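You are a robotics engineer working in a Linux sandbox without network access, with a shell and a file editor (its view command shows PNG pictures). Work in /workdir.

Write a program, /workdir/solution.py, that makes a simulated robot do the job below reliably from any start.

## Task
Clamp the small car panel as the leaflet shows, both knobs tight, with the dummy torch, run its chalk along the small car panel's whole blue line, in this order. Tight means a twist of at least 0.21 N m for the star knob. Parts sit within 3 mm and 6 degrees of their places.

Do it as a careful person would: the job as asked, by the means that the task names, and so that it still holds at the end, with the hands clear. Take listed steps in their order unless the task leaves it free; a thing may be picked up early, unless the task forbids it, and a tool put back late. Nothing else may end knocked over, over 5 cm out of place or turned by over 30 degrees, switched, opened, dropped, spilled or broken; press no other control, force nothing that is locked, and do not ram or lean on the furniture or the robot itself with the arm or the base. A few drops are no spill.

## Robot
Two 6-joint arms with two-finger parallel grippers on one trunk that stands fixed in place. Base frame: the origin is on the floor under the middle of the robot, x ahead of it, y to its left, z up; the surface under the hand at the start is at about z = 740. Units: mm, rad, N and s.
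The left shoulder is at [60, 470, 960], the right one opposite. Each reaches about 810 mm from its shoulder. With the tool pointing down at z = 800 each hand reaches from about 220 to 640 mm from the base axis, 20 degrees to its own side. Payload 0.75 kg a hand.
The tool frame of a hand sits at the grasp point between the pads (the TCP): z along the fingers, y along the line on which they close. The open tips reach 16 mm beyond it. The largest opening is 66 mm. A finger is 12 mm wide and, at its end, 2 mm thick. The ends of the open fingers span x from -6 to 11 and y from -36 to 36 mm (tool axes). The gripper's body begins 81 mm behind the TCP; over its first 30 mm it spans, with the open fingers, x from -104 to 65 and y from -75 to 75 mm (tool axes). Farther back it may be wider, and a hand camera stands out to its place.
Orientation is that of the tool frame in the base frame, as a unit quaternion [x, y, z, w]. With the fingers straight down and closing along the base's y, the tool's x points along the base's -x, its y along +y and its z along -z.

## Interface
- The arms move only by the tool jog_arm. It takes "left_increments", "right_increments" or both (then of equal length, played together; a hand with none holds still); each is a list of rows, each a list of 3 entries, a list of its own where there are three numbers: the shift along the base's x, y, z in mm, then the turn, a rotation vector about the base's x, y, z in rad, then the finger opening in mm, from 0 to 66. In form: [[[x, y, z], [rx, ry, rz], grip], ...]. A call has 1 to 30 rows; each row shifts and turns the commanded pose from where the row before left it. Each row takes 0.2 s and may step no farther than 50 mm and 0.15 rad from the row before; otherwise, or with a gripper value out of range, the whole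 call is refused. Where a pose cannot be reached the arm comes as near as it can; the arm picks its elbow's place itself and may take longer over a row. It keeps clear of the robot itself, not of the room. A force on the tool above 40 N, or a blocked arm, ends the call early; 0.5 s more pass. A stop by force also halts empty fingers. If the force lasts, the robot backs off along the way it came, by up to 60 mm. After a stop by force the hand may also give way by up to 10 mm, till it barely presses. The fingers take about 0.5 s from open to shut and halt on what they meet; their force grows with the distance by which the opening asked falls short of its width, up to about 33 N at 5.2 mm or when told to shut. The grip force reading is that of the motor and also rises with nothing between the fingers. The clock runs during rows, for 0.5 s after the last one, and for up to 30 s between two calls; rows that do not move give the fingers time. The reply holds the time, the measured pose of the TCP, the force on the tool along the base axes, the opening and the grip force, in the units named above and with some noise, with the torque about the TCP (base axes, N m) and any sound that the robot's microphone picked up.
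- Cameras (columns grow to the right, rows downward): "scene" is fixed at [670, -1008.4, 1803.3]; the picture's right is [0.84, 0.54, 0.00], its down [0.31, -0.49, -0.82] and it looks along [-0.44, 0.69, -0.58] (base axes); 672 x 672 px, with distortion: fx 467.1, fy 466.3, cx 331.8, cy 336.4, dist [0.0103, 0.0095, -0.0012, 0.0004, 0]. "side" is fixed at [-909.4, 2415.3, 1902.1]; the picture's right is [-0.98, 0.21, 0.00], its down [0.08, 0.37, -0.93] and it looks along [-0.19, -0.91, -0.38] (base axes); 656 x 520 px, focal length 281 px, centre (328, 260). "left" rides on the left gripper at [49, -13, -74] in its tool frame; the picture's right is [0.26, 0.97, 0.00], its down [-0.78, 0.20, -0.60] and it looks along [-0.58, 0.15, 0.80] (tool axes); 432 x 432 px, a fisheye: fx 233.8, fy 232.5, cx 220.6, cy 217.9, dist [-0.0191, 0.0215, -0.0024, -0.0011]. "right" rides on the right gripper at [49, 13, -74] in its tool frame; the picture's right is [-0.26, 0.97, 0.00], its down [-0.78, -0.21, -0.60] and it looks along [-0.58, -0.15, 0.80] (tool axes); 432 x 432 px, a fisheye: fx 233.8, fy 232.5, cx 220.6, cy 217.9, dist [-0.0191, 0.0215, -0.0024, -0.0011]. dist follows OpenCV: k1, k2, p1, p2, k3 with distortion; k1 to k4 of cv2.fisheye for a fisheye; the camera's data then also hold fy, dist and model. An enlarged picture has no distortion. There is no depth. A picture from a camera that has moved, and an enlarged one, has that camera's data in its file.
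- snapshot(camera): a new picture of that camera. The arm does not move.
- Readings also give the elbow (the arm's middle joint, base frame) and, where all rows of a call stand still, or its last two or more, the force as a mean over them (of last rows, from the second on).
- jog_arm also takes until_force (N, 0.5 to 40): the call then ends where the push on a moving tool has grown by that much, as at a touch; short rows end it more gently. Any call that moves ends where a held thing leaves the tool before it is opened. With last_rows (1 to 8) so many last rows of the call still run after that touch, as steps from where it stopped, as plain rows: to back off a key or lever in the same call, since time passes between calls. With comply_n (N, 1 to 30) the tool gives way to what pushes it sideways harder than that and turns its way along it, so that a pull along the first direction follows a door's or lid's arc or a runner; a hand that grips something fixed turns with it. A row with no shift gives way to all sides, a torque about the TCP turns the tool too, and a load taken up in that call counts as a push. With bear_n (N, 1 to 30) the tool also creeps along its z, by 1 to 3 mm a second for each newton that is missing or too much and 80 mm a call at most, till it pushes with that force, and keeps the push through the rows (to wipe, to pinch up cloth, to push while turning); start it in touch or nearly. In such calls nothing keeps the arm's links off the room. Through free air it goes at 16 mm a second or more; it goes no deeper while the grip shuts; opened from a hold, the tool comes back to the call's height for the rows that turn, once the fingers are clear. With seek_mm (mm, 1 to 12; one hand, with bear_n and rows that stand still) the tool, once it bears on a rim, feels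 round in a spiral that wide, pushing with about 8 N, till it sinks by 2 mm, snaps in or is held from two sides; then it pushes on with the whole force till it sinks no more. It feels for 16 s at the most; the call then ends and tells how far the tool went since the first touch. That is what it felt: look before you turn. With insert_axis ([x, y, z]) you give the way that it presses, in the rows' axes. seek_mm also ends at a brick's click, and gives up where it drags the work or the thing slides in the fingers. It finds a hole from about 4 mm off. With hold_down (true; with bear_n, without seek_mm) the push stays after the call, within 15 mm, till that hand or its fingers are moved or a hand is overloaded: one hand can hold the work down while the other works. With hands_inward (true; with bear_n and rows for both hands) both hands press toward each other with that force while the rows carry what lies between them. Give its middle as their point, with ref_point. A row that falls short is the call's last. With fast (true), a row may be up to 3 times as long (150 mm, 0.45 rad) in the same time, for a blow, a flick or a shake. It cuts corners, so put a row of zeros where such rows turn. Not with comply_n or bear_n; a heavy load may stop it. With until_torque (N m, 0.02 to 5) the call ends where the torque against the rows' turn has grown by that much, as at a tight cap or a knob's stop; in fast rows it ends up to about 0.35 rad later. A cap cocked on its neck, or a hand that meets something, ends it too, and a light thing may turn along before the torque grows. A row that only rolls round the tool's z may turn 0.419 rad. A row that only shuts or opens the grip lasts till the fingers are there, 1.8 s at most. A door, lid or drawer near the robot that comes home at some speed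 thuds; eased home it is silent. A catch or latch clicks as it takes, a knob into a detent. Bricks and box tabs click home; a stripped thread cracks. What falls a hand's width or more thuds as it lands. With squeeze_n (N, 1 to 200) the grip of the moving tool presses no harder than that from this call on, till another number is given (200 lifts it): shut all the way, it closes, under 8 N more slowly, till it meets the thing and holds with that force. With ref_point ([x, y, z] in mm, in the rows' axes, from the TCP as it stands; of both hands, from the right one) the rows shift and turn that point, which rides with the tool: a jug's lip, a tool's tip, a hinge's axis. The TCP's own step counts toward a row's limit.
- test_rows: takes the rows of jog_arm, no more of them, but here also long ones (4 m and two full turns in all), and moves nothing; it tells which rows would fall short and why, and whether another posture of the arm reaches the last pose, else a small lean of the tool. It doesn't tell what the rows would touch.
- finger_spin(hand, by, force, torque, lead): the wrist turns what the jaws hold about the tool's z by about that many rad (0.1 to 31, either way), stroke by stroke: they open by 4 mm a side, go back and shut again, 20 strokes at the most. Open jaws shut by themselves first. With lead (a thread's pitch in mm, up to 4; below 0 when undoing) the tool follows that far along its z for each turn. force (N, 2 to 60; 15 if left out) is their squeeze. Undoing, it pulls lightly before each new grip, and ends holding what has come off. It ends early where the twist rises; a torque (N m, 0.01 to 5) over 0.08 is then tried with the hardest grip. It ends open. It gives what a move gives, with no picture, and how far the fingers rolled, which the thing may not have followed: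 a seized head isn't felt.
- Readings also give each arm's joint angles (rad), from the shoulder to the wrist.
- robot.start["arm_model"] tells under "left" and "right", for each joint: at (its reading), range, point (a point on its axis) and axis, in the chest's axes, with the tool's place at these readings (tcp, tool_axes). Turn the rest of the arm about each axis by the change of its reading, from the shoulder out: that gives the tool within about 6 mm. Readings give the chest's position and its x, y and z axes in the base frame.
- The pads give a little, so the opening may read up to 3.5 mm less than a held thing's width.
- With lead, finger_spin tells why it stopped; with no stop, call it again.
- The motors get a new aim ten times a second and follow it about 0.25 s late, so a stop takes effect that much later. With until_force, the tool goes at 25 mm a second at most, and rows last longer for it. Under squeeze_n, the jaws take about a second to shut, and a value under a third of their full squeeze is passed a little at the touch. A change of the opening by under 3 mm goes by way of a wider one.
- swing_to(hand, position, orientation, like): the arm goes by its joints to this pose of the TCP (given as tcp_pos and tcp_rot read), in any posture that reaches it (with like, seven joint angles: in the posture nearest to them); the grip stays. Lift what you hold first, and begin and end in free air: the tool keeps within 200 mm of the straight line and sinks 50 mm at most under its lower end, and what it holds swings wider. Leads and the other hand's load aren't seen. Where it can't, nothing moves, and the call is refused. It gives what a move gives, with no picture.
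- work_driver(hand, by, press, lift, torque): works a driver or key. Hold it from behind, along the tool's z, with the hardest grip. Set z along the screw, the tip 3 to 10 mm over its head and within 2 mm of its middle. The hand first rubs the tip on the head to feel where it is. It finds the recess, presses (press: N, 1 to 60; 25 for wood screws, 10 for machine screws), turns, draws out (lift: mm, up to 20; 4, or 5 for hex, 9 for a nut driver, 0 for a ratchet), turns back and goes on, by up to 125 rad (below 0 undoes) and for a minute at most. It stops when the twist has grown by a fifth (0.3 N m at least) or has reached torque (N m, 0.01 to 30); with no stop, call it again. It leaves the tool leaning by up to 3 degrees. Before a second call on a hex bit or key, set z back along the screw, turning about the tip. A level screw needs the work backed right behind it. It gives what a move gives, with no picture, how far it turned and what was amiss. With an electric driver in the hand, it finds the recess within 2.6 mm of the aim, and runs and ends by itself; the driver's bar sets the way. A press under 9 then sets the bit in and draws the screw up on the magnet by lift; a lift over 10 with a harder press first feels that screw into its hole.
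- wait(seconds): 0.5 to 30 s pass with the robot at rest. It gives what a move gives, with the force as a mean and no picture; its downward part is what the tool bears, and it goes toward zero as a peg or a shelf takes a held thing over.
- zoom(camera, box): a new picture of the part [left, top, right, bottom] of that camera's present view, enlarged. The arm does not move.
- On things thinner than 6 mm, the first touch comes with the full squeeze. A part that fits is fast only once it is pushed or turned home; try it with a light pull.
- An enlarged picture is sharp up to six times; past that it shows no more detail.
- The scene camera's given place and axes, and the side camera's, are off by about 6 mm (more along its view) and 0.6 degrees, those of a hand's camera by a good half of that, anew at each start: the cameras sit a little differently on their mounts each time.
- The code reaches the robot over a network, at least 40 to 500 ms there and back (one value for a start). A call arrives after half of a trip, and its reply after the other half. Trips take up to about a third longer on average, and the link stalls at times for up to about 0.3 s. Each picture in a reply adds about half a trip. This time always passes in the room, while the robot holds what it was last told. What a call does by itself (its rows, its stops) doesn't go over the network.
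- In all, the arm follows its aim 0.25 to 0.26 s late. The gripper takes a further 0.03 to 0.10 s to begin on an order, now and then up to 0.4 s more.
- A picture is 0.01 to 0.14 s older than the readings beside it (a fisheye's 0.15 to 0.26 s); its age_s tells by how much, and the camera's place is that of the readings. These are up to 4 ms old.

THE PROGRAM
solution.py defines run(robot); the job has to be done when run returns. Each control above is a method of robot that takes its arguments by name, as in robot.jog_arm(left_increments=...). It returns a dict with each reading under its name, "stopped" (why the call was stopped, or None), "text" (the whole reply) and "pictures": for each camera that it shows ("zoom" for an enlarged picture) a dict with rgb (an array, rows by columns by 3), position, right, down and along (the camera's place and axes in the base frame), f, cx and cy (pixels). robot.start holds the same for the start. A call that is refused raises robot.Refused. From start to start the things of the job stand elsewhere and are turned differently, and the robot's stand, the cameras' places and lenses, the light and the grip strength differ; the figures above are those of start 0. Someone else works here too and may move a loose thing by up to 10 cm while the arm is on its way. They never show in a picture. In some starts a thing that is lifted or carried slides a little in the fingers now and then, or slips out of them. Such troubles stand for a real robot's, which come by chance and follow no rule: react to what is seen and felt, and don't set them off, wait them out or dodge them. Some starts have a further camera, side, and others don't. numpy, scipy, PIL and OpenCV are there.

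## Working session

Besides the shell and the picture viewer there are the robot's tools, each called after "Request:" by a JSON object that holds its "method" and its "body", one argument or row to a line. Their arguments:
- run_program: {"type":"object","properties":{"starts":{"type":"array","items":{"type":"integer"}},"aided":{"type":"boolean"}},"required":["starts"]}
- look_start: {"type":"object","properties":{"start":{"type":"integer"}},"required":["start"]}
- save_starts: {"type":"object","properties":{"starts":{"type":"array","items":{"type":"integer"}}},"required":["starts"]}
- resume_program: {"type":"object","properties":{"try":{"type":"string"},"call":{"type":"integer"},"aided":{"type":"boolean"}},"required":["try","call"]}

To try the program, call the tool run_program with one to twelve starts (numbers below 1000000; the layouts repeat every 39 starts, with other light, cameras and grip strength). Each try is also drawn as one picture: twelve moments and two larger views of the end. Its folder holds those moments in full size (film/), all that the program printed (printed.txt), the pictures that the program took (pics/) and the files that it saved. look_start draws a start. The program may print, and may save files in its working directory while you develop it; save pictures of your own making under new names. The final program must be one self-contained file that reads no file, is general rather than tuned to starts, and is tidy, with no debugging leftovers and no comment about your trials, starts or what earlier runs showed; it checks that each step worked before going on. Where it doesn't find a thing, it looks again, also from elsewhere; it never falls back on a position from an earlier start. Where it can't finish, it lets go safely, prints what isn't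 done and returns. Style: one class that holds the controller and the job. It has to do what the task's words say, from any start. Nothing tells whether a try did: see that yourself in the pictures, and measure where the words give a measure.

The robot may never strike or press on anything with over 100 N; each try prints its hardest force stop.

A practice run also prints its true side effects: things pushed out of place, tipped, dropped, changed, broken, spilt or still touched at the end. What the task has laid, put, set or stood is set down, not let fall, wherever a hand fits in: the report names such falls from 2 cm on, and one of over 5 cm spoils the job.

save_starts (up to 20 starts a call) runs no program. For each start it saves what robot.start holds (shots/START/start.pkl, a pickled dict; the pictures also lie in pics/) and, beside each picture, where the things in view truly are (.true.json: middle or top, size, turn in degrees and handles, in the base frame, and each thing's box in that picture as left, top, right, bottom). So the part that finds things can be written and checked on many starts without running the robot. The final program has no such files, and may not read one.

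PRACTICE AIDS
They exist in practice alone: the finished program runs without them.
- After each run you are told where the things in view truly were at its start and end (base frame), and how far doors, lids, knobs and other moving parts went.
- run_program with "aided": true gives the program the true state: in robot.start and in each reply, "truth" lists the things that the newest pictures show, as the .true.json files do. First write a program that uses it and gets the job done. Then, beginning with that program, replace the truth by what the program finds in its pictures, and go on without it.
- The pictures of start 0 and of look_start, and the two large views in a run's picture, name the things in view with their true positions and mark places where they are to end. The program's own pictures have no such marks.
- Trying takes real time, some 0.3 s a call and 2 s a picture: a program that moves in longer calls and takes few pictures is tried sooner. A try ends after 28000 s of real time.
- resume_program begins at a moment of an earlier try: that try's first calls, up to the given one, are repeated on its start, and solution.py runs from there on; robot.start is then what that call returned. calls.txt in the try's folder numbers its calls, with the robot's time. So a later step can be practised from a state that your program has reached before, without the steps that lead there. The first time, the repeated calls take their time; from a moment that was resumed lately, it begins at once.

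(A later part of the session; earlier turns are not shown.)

```bash
cd /workdir && ls && wc -l src/* && cat src/1_geom.py src/2_shapes.py
```

```text
build.sh
dev
pics
runs
shots
solution.py
src
start0
tmp
tools
  190 src/1_geom.py
  216 src/2_shapes.py
  161 src/3_vision.py
  122 src/4_maps.py
  122 src/5_motion.py
   84 src/6_calib.py
  122 src/7_find.py
  103 src/8_plan.py
  329 src/90_hands.py
   43 src/92_knob.py
 1492 total
"""Clamp the small car panel in the trim jig, then chalk its blue line.

Lengths are in mm and angles in rad. A pose is a 4 x 4 matrix; most helpers also take stacks of poses.
"""
from types import SimpleNamespace as Bag

import cv2
import numpy as np
from scipy.spatial import ConvexHull
from scipy.spatial.transform import Rotation

X, Y, Z = range(3)
norm = np.linalg.norm
inv = np.linalg.inv


# ---------------------------------------------------------------- poses

def shift(x=0.0, y=0.0, z=0.0):
    point = np.stack(np.broadcast_arrays(x, y, z), -1)
    pose = np.tile(np.eye(4), point.shape[:-1] + (1, 1))
    pose[..., :3, 3] = point
    return pose


def turn(axis, angle):
    pose = np.tile(np.eye(4), np.shape(angle) + (1, 1))
    i, j = (axis + 1) % 3, (axis + 2) % 3
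    pose[..., i, i] = pose[..., j, j] = np.cos(angle)
    pose[..., j, i] = np.sin(angle)
    pose[..., i, j] = -np.sin(angle)
    return pose


def twist(six):
    """The pose of a shift and a rotation vector."""
    pose = shift(*six[:3])
    pose[:3, :3] = Rotation.from_rotvec(six[3:]).as_matrix()
    return pose


def untwist(pose):
    return np.r_[pose[:3, 3], Rotation.from_matrix(pose[:3, :3]).as_rotvec()]


def gap(start, end):
    """The shift and the turn, in base axes, that lead from one pose to another."""
    return np.r_[end[:3, 3] - start[:3, 3], untwist(end @ inv(start))[3:]]


def nudged(pose, six):
    """The pose after a shift and a turn about its own origin, both in base axes."""
    return shift(*pose[:3, 3]) @ twist(six) @ shift(*-pose[:3, 3]) @ pose


def apply(pose, points):
    points = np.asarray(points, float)
    origin = pose[..., :3, 3] if points.ndim == 1 else pose[..., None, :3, 3]
    return points @ np.swapaxes(pose[..., :3, :3], -1, -2) + origin


def heading(pose):
    return np.arctan2(pose[..., 1, 0], pose[..., 0, 0])


def lean(pose):
    return np.arccos(np.clip(pose[..., 2, 2], -1, 1))


def upright(pose):
    return shift(*pose[:3, 3]) @ turn(Z, heading(pose))


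def spread(slide, swing, frame=np.eye(4)):
    """The covariance of a pose that may slide along and swing about the axes of a frame."""
    axes = frame[:3, :3]
    lever = np.block([[axes, np.cross(frame[:3, 3], axes.T).T], [np.zeros((3, 3)), axes]])
    return lever @ np.diag(np.r_[np.ones(3) * slide, np.ones(3) * swing] ** 2) @ lever.T


def grid(*axes):
    return [values.ravel() for values in np.meshgrid(*axes, indexing='ij')]


def around(count):
    return np.arange(count) * 2 * np.pi / count


# ---------------------------------------------------------------- arms

UPPER_ARM, FOREARM, HAND = 305.85, 300.0, 199.7
PINCH = shift(3.4, 0, 14.5)  # where the fingertips meet, in the tool frame
OPEN, REACH = 66.0, 593.0
FLAWS = [0.018, 0.012, 0.012, 0.04, 0.04, 0.045, 0.02, 0.04]  # usual sizes of what joint_error takes


def forward(arm, joints):
    """The tool pose for waist, shoulder, elbow, forearm roll, wrist pitch and wrist roll."""
    q = np.moveaxis(joints, -1, 0)
    return (shift(*arm.shoulder) @ turn(Z, q[0]) @ turn(Y, q[1]) @ shift(z=UPPER_ARM) @ turn(Y, q[2])
            @ shift(z=FOREARM) @ turn(Z, q[3]) @ turn(Y, q[4]) @ turn(Z, q[5]) @ shift(z=HAND))


def wrist(arm, tool):
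    return apply(tool, [0, 0, -HAND]) - arm.shoulder


def inverse(arm, tool):
    """The joints for a tool pose; beyond its reach the arm points straight at it."""
    x, y, z = np.moveaxis(wrist(arm, tool), -1, 0)
    bend = np.arccos(np.clip((x * x + y * y + z * z - UPPER_ARM ** 2 - FOREARM ** 2) / (2 * UPPER_ARM * FOREARM), -1, 1))
    waist = np.arctan2(y, x)
    dip = np.arctan2(np.hypot(x, y), z) - np.arctan2(FOREARM * np.sin(bend), UPPER_ARM + FOREARM * np.cos(bend))
    rest = turn(Y, -dip - bend) @ turn(Z, -waist) @ tool
    return np.stack([waist, dip, bend, np.arctan2(rest[..., 1, 2], rest[..., 0, 2]), lean(rest),
                     np.arctan2(rest[..., 2, 1], -rest[..., 2, 0])], -1)


def levers(joints):
    """How far the wrist stands out from the shoulder and from the elbow, in metres."""
    outer = FOREARM * np.sin(joints[..., 1] + joints[..., 2]) / 1000
    return UPPER_ARM * np.sin(joints[..., 1]) / 1000 + outer, outer


def joint_error(flaws, joints):
    """True minus read joints: six offsets, and the give of shoulder and elbow under their load."""
    error = flaws[..., :6] + 0 * joints
    error[..., 1:3] += flaws[..., 6:] * np.stack(levers(joints), -1)
    return error


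def true_tool(arm, read, flaws):
    joints = inverse(arm, read)
    return forward(arm, joints + joint_error(flaws, joints))


def motor_joints(arm, tool):
    """The joint readings at which the tool truly has this pose."""
    joints = inverse(arm, tool)
    return joints - joint_error(arm.flaws, joints)


def lead(joints, sense, load):
    """How far each motor's aim must lie ahead of a joint that moves in this sense, for weight and friction."""
    inner, outer = levers(joints)
    weight = np.array([0, (0.045 + load / 265) * inner, 0.0105 + load / 130 * outer, 0, 0.003, 0])
    friction = np.array([0.004, 0.002 + 0.026 * inner, 0.002 + 0.028 * outer, 0, 0, 0])
    return friction * sense - weight


def facing(arm, point, tilt, side=0.0, roll=0.0):
    """A tool pose at a point with the fingers down, tilted away from the shoulder."""
    waist = np.arctan2(point[1] - arm.shoulder[1], point[0] - arm.shoulder[0])
    return shift(*point) @ turn(Z, waist) @ turn(Y, np.pi - tilt) @ turn(X, side) @ turn(Z, roll)


def strain(arm, tool):
    """How awkward tool poses are for an arm; infinite where it cannot work."""
    q = np.abs(np.moveaxis(inverse(arm, tool), -1, 0))
    place = wrist(arm, tool)
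    total = 2 * np.maximum((norm(place, axis=-1) - 565) / (REACH - 565), 0) ** 2
    for value, easy, limit in ((norm(place, axis=-1), 540, REACH), (-norm(place[..., :2], axis=-1), -230, -150),
                               (q[1], 1.3, 1.39), (q[3], 1.0, 2.2), (-q[4], -0.5, -0.2), (q[4], 1.5, 2.0),
                               (q[5], 2.3, 2.9)):
        excess = np.maximum(value - easy, 0) / (limit - easy)
        total = total + np.where(excess < 1, excess ** 2, np.inf)
    return total


def within_reach(arm, tool, limit=REACH):
    place = wrist(arm, tool)
    return shift(*place * min(limit / norm(place) - 1, 0)) @ tool


def hand_balls(opening):
    """Balls (x, y, z, radius) in the tool frame that cover a hand, with a margin round its body."""
    balls = [(50, 0, -92, 30), (-60, 0, -114, 32), (-86, 0, -114, 31), (0, 0, -150, 50), (0, 0, -200, 55)]
    balls += [(x, y, -102, 30) for x in (-12, 12) for y in (-55, -20, 20, 55)]
    for xs, y, z, radius in (((-1, 3.4, 8), 1, 15, 1.2), ((-3, 9), 3, 7, 3), ((-4, 9), 5.5, -3, 5),
                             ((-7, 10), 9, -17, 8), ((-8, 14), 14, -42, 14), ((-10, 16), 22, -65, 22)):
        balls += [(x, side * (opening / 2 + y), z, radius) for x in xs for side in (-1, 1)]
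    return np.array(balls)


def forearm_points(arm, tools):
    joints = inverse(arm, tools)
    joints[..., 3:] = 0
    return apply(forward(arm, joints), [[0, 0, -HAND - back] for back in (60, 120, 180)])


# ---------------------------------------------------------------- shapes
# A shape has edges that show in a picture, cones whose outline shows, and convex solids that hide and block.

def circle(x, y, radius, count):
    return np.c_[x + radius * np.cos(around(count)), y + radius * np.sin(around(count))]


def box(x0, x1, y0, y1):
    return np.array([[x0, y0], [x1, y0], [x1, y1], [x0, y1]], float)


def level(outline, z):
    return np.c_[outline, np.full(len(outline), z)]


def edge(points, step=1.0):
    pieces = []
        marks = np.linspace(a, b, max(round(norm(np.subtract(a, b)) / step), 1) + 1)
        pieces += [('edge', piece) for piece in zip(marks, marks[1:])]
    return pieces


def rim(outline, z, step=1.0):
    return edge(level(np.vstack([outline, outline[:1]]), z), step)


def ring(x, y, z, radius):
    count = int(12 + 4 * radius)
    return rim(circle(x, y, radius / np.cos(np.pi / count), count), z, 5)


def solid(*layers):
    return [('solid', np.vstack(layers))]


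def cone(x, y, z0, z1, r0, r1):
    return [('cone', (x, y, z0, z1, r0, r1))] + solid(level(circle(x, y, r0, 14), z0), level(circle(x, y, r1, 14), z1))


def prism(outline, z0, z1, step=1.0):
    uprights = [piece for x, y in outline for piece in edge([(x, y, z0), (x, y, z1)], step)]
    return rim(outline, z0, step) + rim(outline, z1, step) + uprights + solid(level(outline, z0), level(outline, z1))


def shape(pieces):
    edges, cones, solids = ([data for kind, data in pieces if kind == wanted] for wanted in ('edge', 'cone', 'solid'))
    corners = np.vstack(solids)
    middle = (corners.min(0) + corners.max(0)) / 2
    return Bag(edges=np.reshape(edges, (-1, 2, 3)), cones=cones, hulls=solids, corners=corners, middle=middle,
               radius=norm(corners - middle, axis=1).max(),
               solids=[np.unique(ConvexHull(points).equations.round(5), axis=0) for points in solids])


def finger_shape(opening):
    pieces = []
    for side in (-1, 1):
        def placed(points):
            return (np.array(points) + [0, opening / 2, 0]) * [1, side, 1]
        tip = placed([[-12.3, 2.9, -15], [-1.6, 0, 16.1], [8.3, 0, 16.1], [8.3, 1.7, 16.1], [14.75, 14.9, -15],
                      [14.75, 2.9, -15], [-1.6, 1.7, 16.1], [-12.3, 14.9, -15]])
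        waist = placed(level(box(-19, 21.5, 4.5, 23), -40))
        pieces += edge(tip[:5], 1.5) + solid(tip) + solid(tip[tip[:, 2] < 0], waist)
        pieces += solid(waist, placed(level(box(-23, 30, 5, 26), -48)), placed(level(box(-23, 29, 5, 26), -62)),
                        placed(level(box(-23, 23, 5, 26), -90)))
    return shape(pieces)


PLATE, RAIL_X, DOWEL_Y, PIN_Y, STUD_Y, POST_Y, STUD_TOP = 15.0, 102.0, -74.8, -15.0, 47.2, 73.2, 72.8


def jig_shape():
    pieces = prism(box(-149.5, 149.5, -104.6, 104.6), 0, PLATE, 3) + rim(box(-35.25, 35.25, -95.4, -78.7), PLATE, 2)
    for x in (-RAIL_X, RAIL_X):
        for y, top, taper, tip in ((DOWEL_Y, 27, 3, 1.8), (POST_Y, 48, 3, 1.8), (STUD_Y, STUD_TOP, 0.9, 3.05)):
            pieces += cone(x, y, PLATE, top - taper, 3.95, 3.95)
            pieces += ring(x, y, PLATE, 3.95) + ring(x, y, top - taper, 3.95) + ring(x, y, top, tip)
        pieces += ring(x, STUD_Y, 53.3, 3.95)
    return shape(pieces)


def rail_shape():
    heel = box(-15, 15, 59.5, 89)
    return shape(prism(box(-15, 15, -89, 89), 0, 20, 2) + rim(heel, 22, 2) + solid(level(heel, 20), level(heel, 22))
                 + ring(0, -74, 20, 4.7) + ring(0, -14.3, 20, 5.6) + ring(0, 48, 20, 4.7) + ring(0, 74, 22, 4.7))


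def pin_shape():
    return shape(cone(0, 0, 0, 28, 5, 5) + cone(0, 0, 28, 36, 5, 2) + ring(0, 0, 0, 5) + ring(0, 0, 28, 5)
                 + ring(0, 0, 36, 2))


def blue_line(count):
    """Points along the panel's blue line, and the dome's normal at each."""
    x = np.linspace(-66.2, 66.2, count)
    normals = np.c_[72.6 * x / 70 ** 2, 0 * x, 1 + 0 * x]
    return np.c_[x, 11 * np.sin(np.pi * x / 66.2), 52.4 - 36.3 * (x / 70) ** 2], normals / norm(normals, axis=1)[:, None]


def panel_shape():
    half = np.array([[-115, -45], [115, -45], [124, -36], [124, 36]])
    flange = np.vstack([half, -half])
    line, normals = blue_line(70)
    across = np.cross(np.gradient(line, axis=0), normals)
    across *= 2 / norm(across, axis=1)[:, None]
    x, y = grid(np.linspace(-82, 82, 11), [-27, 27])
    return shape(rim(flange, 2, 2) + rim(box(-82.15, 82.15, -28, 28), 2, 3) + edge(line + across, 9)
                 + edge(line - across, 9) + ring(-RAIL_X, 0, 2, 5.9) + ring(RAIL_X, 0, 2, 5.9)
                 + solid(level(flange, 0), level(flange, 2)) + solid(np.c_[x, y, 50 - 48 * (x / 82) ** 2]))


def strap_shape():
    outline = np.array([[-4.9, -41.5], [4.9, -41.5], [12, -28.6], [12, 41.5], [-12, 41.5], [-12, -28.6]])
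    return shape(prism(outline, 0, 12, 1.5) + ring(0, 1.6, 12, 4.7) + ring(0, 27.6, 12, 4.7))


def collar_shape():
    return shape(cone(0, 0, 0, 7.3, 11, 11) + ring(0, 0, 0, 11) + ring(0, 0, 7.3, 11) + ring(0, 0, 8, 10.3)
                 + ring(0, 0, 8, 5.2))


def knob_shape():
    star = circle(0, 0, 15.4 + 1.25 * np.cos(6 * around(96)), 96)
    pieces = rim(star, 10, 5) + rim(star, 23, 5) + ring(0, 0, 23, 4.45) + cone(0, 0, 0, 10, 7.7, 7.7) + ring(0, 0, 0, 7.7)
    for outline in [circle(0, 0, 14.1, 12)] + [star[np.r_[-4:5:2, 44:53:2] + 16 * lobe] for lobe in range(3)]:
        pieces += solid(level(outline, 10), level(outline, 23))
    return shape(pieces)


def torch_shape():
    return shape(cone(0, 0, 60, 128.5, 12.5, 12.5) + ring(0, 0, 128.5, 12.5) + ring(0, 0, 130, 11)
                 + ring(0, 0, 111.5, 12.5) + ring(0, 0, 121.4, 12.5)
                 + solid(level(circle(0, 0, 4, 8), 0), level(circle(0, 0, 12, 8), 60)))


def holder_shape():
    return shape(cone(0, 0, 0, 60, 18, 18) + ring(0, 0, 0, 18) + ring(0, 0, 60, 18) + ring(0, 0, 60, 14))


SHAPES = dict(jig=jig_shape(), rail=rail_shape(), pin=pin_shape(), panel=panel_shape(), strap=strap_shape(),
              collar=collar_shape(), knob=knob_shape(), torch=torch_shape(), holder=holder_shape())


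# ---------------------------------------------------------------- parts

def stance(size, height, period=2 * np.pi, rest=np.eye(4)):
    """A way for a part to rest: the size and height of its coloured patch, and the turn that leaves it the same."""
    return Bag(size=size, height=height, period=period, rest=rest)


def lying(height, middle):
    return shift(-middle, 0, height) @ turn(Y, np.pi / 2)


# The first stance of a part is the upright one; from each other one it can be put in the one before.
PARTS = dict(panel=Bag(count=1, colour='grey', stances=[stance((248, 90), 3, np.pi)]),
             torch=Bag(count=1, colour='amber', stances=[stance((36, 36), 116, 0)]),
             rail=Bag(count=2, colour='grey', stances=[stance((32, 178), 13)]),
             strap=Bag(count=2, colour='yellow', stances=[stance((24, 80), 8)]),
             knob=Bag(count=2, colour='red', stances=[stance((32, 32), 17, np.pi / 3)]),
             pin=Bag(count=2, colour='gold', stances=[stance((16, 16), 17, 0), stance((36, 12), 5, rest=lying(5, 17))]),
             collar=Bag(count=2, colour='grey', stances=[stance((20, 20), 6, 0)]))

# How each part is held: the width between the fingertips, where they may meet, their headings, how far the hand may
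# lean sideways, how many turns of the part hold alike, and its weight (N).
ACROSS = [np.pi / 2, -np.pi / 2]
HOLDS = dict(panel=Bag(width=56, points=[(x, 0, 26) for x in (0, -35, 35)], yaws=[0], side=0.2, spins=2, weight=1.5),
             torch=Bag(width=25, points=[(0, 0, 98)], yaws=[0], side=0, spins=24, weight=0.7),
             rail=Bag(width=30, points=[(0, y, 12) for y in (5, -25, 35)], yaws=ACROSS, side=0.3, spins=1, weight=2.7),
             strap=Bag(width=24, points=[(0, y, 7) for y in (3, -17, 23)], yaws=ACROSS, side=0.3, spins=1, weight=0.6),
             knob=Bag(width=32, points=[(0, 0, 16)], yaws=[0], side=0.3, spins=24, weight=0.2),
             pin=Bag(width=10, points=[(0, 0, 24)], yaws=[0], side=0.2, spins=24, weight=0.2),
             collar=Bag(width=22, points=[(0, 0, 5)], yaws=[0], side=0.12, spins=24, weight=0.2))

# What guides a part into its seat, each with its origin in the middle of its top.
STUD = shape(cone(0, 0, -12, -0.9, 3.95, 3.95) + ring(0, 0, -0.9, 3.95) + ring(0, 0, 0, 3.05))
SOCKET = shape(ring(0, 0, 0, 5.6) + solid(level(box(-9, 9, -9, 9), -1), level(box(-9, 9, -9, 9), 0)))
PINS = shape([piece for x in (-RAIL_X, RAIL_X) for piece in cone(x, 0, -16, -8, 5, 5) + cone(x, 0, -8, 0, 5, 2)
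              + ring(x, 0, 0, 2) + ring(x, 0, -16, 5.3) + rim(box(x - 15, x + 15, -74.8, 73.7), -16, 6)])

# Where each part sits on the jig (on its +x side), its guide, the height of that, and the y of the hole that takes it.
SEATS = dict(rail=Bag(place=(RAIL_X, -0.8, PLATE), guide=STUD, entry=STUD_TOP, hole=48),
             pin=Bag(place=(RAIL_X, PIN_Y, PLATE), guide=SOCKET, entry=35, hole=0),
             panel=Bag(place=(0, PIN_Y, 35), guide=PINS, entry=51, hole=0),
             strap=Bag(place=(RAIL_X, 45.6, 37), guide=STUD, entry=STUD_TOP, hole=1.6),
             collar=Bag(place=(RAIL_X, STUD_Y, 49), guide=STUD, entry=STUD_TOP, hole=0),
             knob=Bag(place=(RAIL_X, STUD_Y, 64.5), guide=STUD, entry=STUD_TOP, hole=0))
RELAY_COST = 2.5
COLLAR_TOP, KNOB_GRIP = 57.0, 15.0


def grips(kind, leaning):
    """The tool poses, in a part's frame, that can hold it, and the cost of each."""
    hold = HOLDS[kind]
    sides = np.unique(hold.side * leaning * np.linspace(-1, 1, 5))
    index, yaw, side, tilt = grid(range(len(hold.points)), hold.yaws, sides, around(52))
    poses = shift(*np.array(hold.points)[index].T) @ turn(Z, yaw) @ turn(X, side) @ turn(Y, np.pi - tilt) @ inv(PINCH)
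    return poses, 0.4 * (index > 0) + (side / 0.12) ** 2


def spins(kind):
    return turn(Z, around(HOLDS[kind].spins))


def gape(kind):
    """The opening with which the fingers go round a part."""
    return min(OPEN, HOLDS[kind].width + 12)


def settled(thing):
    """A loose thing's pose, put level unless it plainly leans."""
    rest = PARTS[thing.kind].stances[thing.stance].rest
    place = thing.pose @ inv(rest)
    return thing.pose if lean(place) > 0.06 else upright(place) @ rest
```

```bash
cd /workdir && cat src/3_vision.py src/4_maps.py
```

```text
# ---------------------------------------------------------------- pictures

def project(picture, points):
    """The pixels of points given in the base frame."""
    x, y, z = np.moveaxis(apply(inv(picture.pose), points), -1, 0)
    if picture.fisheye is None:
        scale = 1 / np.maximum(z, 1e-3)
    else:
        radius = np.hypot(x, y) + 1e-9
        angle = np.arctan2(radius, z)
        scale = angle * np.polyval(picture.fisheye, angle ** 2) / radius
    return np.stack([x * scale, y * scale], -1) * picture.focal + picture.centre


def unproject(picture, pixels, z):
    """The points at a height that these pixels show."""
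    flat = (np.asarray(pixels, float) - picture.centre) / picture.focal
    if picture.fisheye is not None:
        angle = radius = norm(flat, axis=-1, keepdims=True) + 1e-9
        for _ in range(5):
            angle = radius / np.polyval(picture.fisheye, angle ** 2)
        flat = flat * np.tan(angle) / radius
    rays = flat @ picture.pose[:3, :2].T + picture.pose[:3, 2]
    return picture.pose[:3, 3] + rays * (z - picture.pose[2, 3]) / np.minimum(rays[..., 2:], -1e-3)


def framed(picture, pixels):
    inside = ((pixels > 4) & (pixels < np.array(picture.image.shape[1::-1]) - 5)).all(-1)
    if picture.fisheye is not None:
        inside &= norm((pixels - picture.centre) / picture.focal, axis=-1) < 0.99
    return inside


def sample(image, pixels, method=cv2.INTER_LINEAR):
    return cv2.remap(image, pixels.astype(np.float32), None, method, borderMode=cv2.BORDER_REPLICATE)


def hidden(eye, points, form, pose, margin):
    """Which points a shape hides from the eye."""
    eye, points = apply(inv(pose), eye), apply(inv(pose), points)
    result = np.zeros(len(points), bool)
    for planes in form.solids:
        rate = (points - eye) @ planes[:, :3].T
        cut = (margin - planes[:, :3] @ eye - planes[:, 3]) / np.where(np.abs(rate) < 1e-9, 1e-9, rate)
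        result |= np.where(rate < 0, cut, 0).max(1, initial=0) < np.where(rate >= 0, cut, 1).min(1, initial=1)
    return result


def outline(form, eye):
    """A shape's edges, with the sides of its cones as they look from the eye."""
    pieces = [form.edges]
    for x, y, z0, z1, r0, r1 in form.cones:
        ratio = (r0 + (r1 - r0) * (eye[2] - z0) / (z1 - z0)) / (np.hypot(eye[0] - x, eye[1] - y) + 1e-9)
        for side in (-1, 1) if abs(ratio) < 1 else ():
            angle = np.arctan2(eye[1] - y, eye[0] - x) + side * np.arccos(ratio)
            marks = apply(shift(x, y) @ turn(Z, angle), np.linspace([r0, 0, z0], [r1, 0, z1], int(z1 - z0) + 2))
            pieces.append(np.stack([marks[:-1], marks[1:]], 1))
    return np.concatenate(pieces)


def visible(picture, form, pose, screens=()):
    """The bits of a shape's edges that a picture should show; screens are (shape, pose) pairs that may hide them."""
    eye = picture.pose[:3, 3]
    pieces = outline(form, apply(inv(pose), eye))
    points = apply(pose, pieces.mean(1))
    keep = np.flatnonzero(framed(picture, project(picture, points)))
    keep = keep[~hidden(eye, points[keep], form, pose, -0.1)]
    for screen in [*picture.screens, *screens]:
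        keep = keep[~hidden(eye, points[keep], *screen, 0.7)]
    ends = project(picture, apply(pose, pieces[keep]))
    along = ends[:, 1] - ends[:, 0]
    length = norm(along, axis=1) + 1e-9
    return Bag(pieces=pieces[keep], points=pieces[keep].mean(1), pixels=ends.mean(1), weight=np.minimum(length / 3, 1),
               normals=along[:, ::-1] * [-1, 1] / length[:, None])


def edge_peaks(picture, bits, reach):
    """Where the picture has edges along each bit's normal, and how plain they are (0 to 1)."""
    steps = np.arange(-reach - 2, reach + 3)
    lines = bits.pixels[:, None] + steps[:, None] * bits.normals[:, None]
    along = bits.normals[:, None, ::-1] * [1, -1]
    values = sum(sample(picture.image, lines + side * along, cv2.INTER_CUBIC) for side in (-1, 0, 1)) / 3
    slope = norm(values[:, 2:] - values[:, :-2], axis=2) / 2
    before, here, after = slope[:, :-2], slope[:, 1:-1], slope[:, 2:]
    peak = (here >= before) & (here > after) & (here > 2)
    places = steps[2:-2] + peak * 0.5 * (before - after) / np.minimum(before - 2 * here + after, -1e-6)
    return places, peak * here ** 2 / (here ** 2 + 36)


def drift(picture, bits, pose):
    """How far each bit has moved along its normal at a pose, and the slope of that for the pose's six freedoms."""
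    probes = bits.points + np.vstack([np.zeros(3), 0.01 * np.eye(3)])[:, None]
    moved = ((project(picture, apply(pose, probes)) - bits.pixels) * bits.normals).sum(-1)
    slope = 100 * (moved[1:] - moved[0]).T
    return moved[0], np.c_[slope, np.cross(bits.points, slope)]


def fit(pictures, form, guess, doubt, blurs, screens=(), start=None):
    """Move a shape till its edges lie on those in the pictures, forgiving first wide and then narrow misses (mm).

    Gives the pose, its covariance, the share of the edges that were found and how many that is.
    """
    pose = guess if start is None else start
    prior = inv(doubt)
    for blur in blurs:
        views = []
        for picture in pictures:
            bits = visible(picture, form, pose, screens)
            if len(bits.points):
                distance = np.median(norm(apply(pose, bits.points) - picture.pose[:3, 3], axis=1))
                width = np.clip(blur * picture.focal[0] / distance, 1, 16)
                views.append((picture, bits, width, *edge_peaks(picture, bits, int(2.5 * width + 1))))
        for _ in range(3):
            stiffness, pull = prior.copy(), -prior @ untwist(inv(guess) @ pose)
            found = sought = 1e-9
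            for picture, bits, width, places, plainness in views:
                moved, slope = drift(picture, bits, pose)
                misses = places - moved[:, None]
                merits = plainness * np.exp(-0.5 * (misses / width) ** 2)
                best = np.arange(len(merits)), merits.argmax(1)
                weight = bits.weight * merits[best]
                stiffness += slope.T @ (slope * weight[:, None]) / (0.7 * width) ** 2
                pull += slope.T @ (weight * misses[best]) / (0.7 * width) ** 2
                found += weight.sum()
                sought += bits.weight.sum()
            pose = pose @ twist(np.linalg.solve(stiffness, pull))
    return Bag(pose=pose, doubt=inv(stiffness), score=found / (sought + 2), found=found)


def grain(picture):
    """For each pixel, the direction of its edge (as a doubled angle), scaled by how plain the edge is."""
    if picture.grain is None:
        smooth = cv2.GaussianBlur(picture.image, (0, 0), 0.8)
        gx, gy = cv2.Sobel(smooth, -1, 1, 0) / 8, cv2.Sobel(smooth, -1, 0, 1) / 8
        xx, xy, yy = (gx * gx).sum(2), (gx * gy).sum(2), (gy * gy).sum(2)
        picture.grain = np.dstack([xx - yy, 2 * xy]) / (xx + yy + 25)[..., None]
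    return picture.grain


def rate(picture, form, pose, moves, screens=()):
    """How well a shape matches a picture after each of many small moves in its own frame."""
    bits = visible(picture, form, pose, screens)
    if len(bits.points) < 8:
        return np.zeros(len(moves))
    some = slice(None, None, len(bits.points) // 120 + 1)
    first, second = (project(picture, apply(pose @ moves, bits.pieces[some, end])) for end in (0, 1))
    dx, dy = np.moveaxis(second - first, -1, 0)
    seen = sample(grain(picture), (first + second) / 2)
    match = (seen[..., 0] * (dy * dy - dx * dx) - seen[..., 1] * 2 * dx * dy) / (dx * dx + dy * dy + 1e-9)
    return match @ bits.weight[some] / (bits.weight[some].sum() + 1)


def distance_to(form, pose, points):
    """How far points lie outside a shape, at least."""
    points = apply(inv(pose), points)
    result = norm(points - form.middle, axis=-1) - form.radius
    near = result < 70
    result[near] = np.min([(points[near] @ planes[:, :3].T + planes[:, 3]).max(1) for planes in form.solids], 0)
    return result


# ---------------------------------------------------------------- the bench from above

CELL = 2.0
TERRACES = np.r_[0:30:5, 40:260:20]
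MAP_X, MAP_Y = np.meshgrid(np.arange(180, 900, CELL), np.arange(-700, 720, CELL))


def cell_of(points):
    """The map's (row, column) indices of points."""
    index = np.round((np.asarray(points)[..., :2] - [MAP_X[0, 0], MAP_Y[0, 0]]) / CELL).astype(int)
    return np.clip(index[..., 1], 0, MAP_X.shape[0] - 1), np.clip(index[..., 0], 0, MAP_X.shape[1] - 1)


def depth(mask):
    """How far each cell lies within a mask."""
    return CELL * np.minimum(cv2.distanceTransform(np.uint8(mask), cv2.DIST_L2, 5), 999)


def grown(mask, margin):
    return depth(mask == 0) <= margin if margin >= 0 else depth(mask) > -margin


def hull_of(mask):
    """The convex hull of a mask, without its specks and hairs."""
    mask = cv2.morphologyEx(np.uint8(mask), cv2.MORPH_OPEN, np.ones((3, 3)))
    _, labels, stats, _ = cv2.connectedComponentsWithStats(mask)
    points = cv2.findNonZero(mask * (stats[labels, cv2.CC_STAT_AREA] > 800))
    return cv2.fillConvexPoly(0 * mask, cv2.convexHull(points), 1) > 0


def open_view(picture):
    """1 for the pixels that the fingers leave free."""
    rows, columns = picture.image.shape[:2]
    mask = framed(picture, np.dstack(np.meshgrid(range(columns), range(rows)))) > silhouette(picture, *picture.screens[0])
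    return cv2.erode(np.float32(mask), np.ones((5, 5)))


def from_above(picture, layers, z):
    """Layers of a picture laid out on the map at a height, and how well the picture shows each cell."""
    points = np.dstack([MAP_X, MAP_Y, np.full(MAP_X.shape, z)])
    pixels = project(picture, points)
    rays = picture.pose[:3, 3] - points
    return sample(layers, pixels), sample(open_view(picture), pixels) * (rays[..., 2] / norm(rays, axis=2)) ** 4


def overlay(pictures, layers, z):
    views = [from_above(picture, layer, z) for picture, layer in zip(pictures, layers)]
    total = sum(np.atleast_3d(values) * weight[..., None] for values, weight in views)
    return total / (sum(weight for _, weight in views)[..., None] + 0.01)


def tint(colours):
    """Log ratios of red to green and of green to blue, and log brightness."""
    red, green, blue = np.moveaxis(np.log(colours + 8), -1, 0)
    return np.stack([red - green, green - blue, (red + green + blue) / 3], -1)


def coloured(picture, name):
    """1 for the pixels of a colour. Tints count from that of the jig's plate, in units of the wood's yellowness."""
    if picture.hues is None:
        picture.hues = (tint(picture.image)[..., :2] - picture.arm.cast) / picture.arm.warmth
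    red, yellow = picture.hues[..., 0], picture.hues[..., 1]
    window = np.ones((int(picture.focal[0] / 8),) * 2)
    warmer = cv2.morphologyEx(cv2.blur(yellow, (3, 3)), cv2.MORPH_TOPHAT, window)
    return np.float32(dict(wood=(np.abs(yellow - 1.05) < 0.4) & (np.abs(red - 0.52 * yellow) < 0.22),
                           blue=(yellow < -0.4) & (red < -0.2),
                           grey=(np.abs(yellow - 0.15) < 0.5) & (np.abs(red) < 0.35),
                           yellow=(yellow > 0.9) & (yellow - 1.9 * red > 0.55),
                           gold=(yellow + warmer > 2.1) & (red > 0.25 * yellow),
                           amber=(yellow > 1.7) & (red < 0.36 * yellow),
                           red=red - 0.52 * yellow > 1.3)[name])


def silhouette(picture, form, pose):
    mask = np.zeros(picture.image.shape[:2], np.uint8)
    for corners in form.hulls:
        pixels = np.clip(project(picture, apply(pose, corners)), -9999, 9999)
        cv2.fillConvexPoly(mask, cv2.convexHull(pixels.round().astype(np.int32)), 1)
    return mask


def contrast(picture, kind, pose, screens):
    """How much more of a part's colour lies within its silhouette than just round it."""
    free = open_view(picture)
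    for screen in screens:
        free *= 1 - silhouette(picture, *screen)
    inner = silhouette(picture, SHAPES[kind], pose)
    pixels = picture.focal[0] / norm(pose[:3, 3] - picture.pose[:3, 3])
    distance = cv2.distanceTransform(1 - inner, cv2.DIST_L2, 3)
    outer = (distance > 1 + pixels) & (distance < 3 + 6 * pixels)
    colour = coloured(picture, PARTS[kind].colour)
    within, without = ((colour * free * zone).sum() / ((free * zone).sum() + 1) for zone in (inner, outer))
    return within - without


def patch(width, length, yaw, size):
    """A map kernel that is 1 inside a turned rectangle."""
    x, y = np.meshgrid(*[np.arange(-size, size + 1) * CELL] * 2)
    across, along = x * np.cos(yaw) + y * np.sin(yaw), y * np.cos(yaw) - x * np.sin(yaw)
    return np.float32((np.abs(across) <= width / 2) & (np.abs(along) <= length / 2))


def rectangles(mask, width, length, border, count, allowed=True):
    """The poses (at height 0) where a rectangle best fills a mask while a border round it stays out."""
    size = int((np.hypot(width, length) / 2 + 1.5 * border) / CELL)
    yaws = around(72)[:36] if width != length else [0.0]
    best, best_yaw = np.full(mask.shape, -1.0), np.zeros(mask.shape)
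    for yaw in yaws:
        inner = patch(width, length, yaw, size)
        outer = patch(width + 2 * border, length + 2 * border, yaw, size) - inner
        score = cv2.filter2D(np.float32(mask), -1, inner / inner.sum() - outer / outer.sum())
        best_yaw[score > best] = yaw
        best = np.maximum(best, score)
    poses, best = [], best * allowed
    while len(poses) < count and best.max() > 0.06:
        cell = np.unravel_index(best.argmax(), best.shape)
        poses.append(shift(MAP_X[cell], MAP_Y[cell]) @ turn(Z, best_yaw[cell]))
        local = apply(inv(poses[-1]), np.dstack([MAP_X, MAP_Y, 0 * MAP_X]))
        best[(np.abs(local[..., 0]) < width) & (np.abs(local[..., 1]) < max(0.7 * length, width))] = 0
    return poses
```

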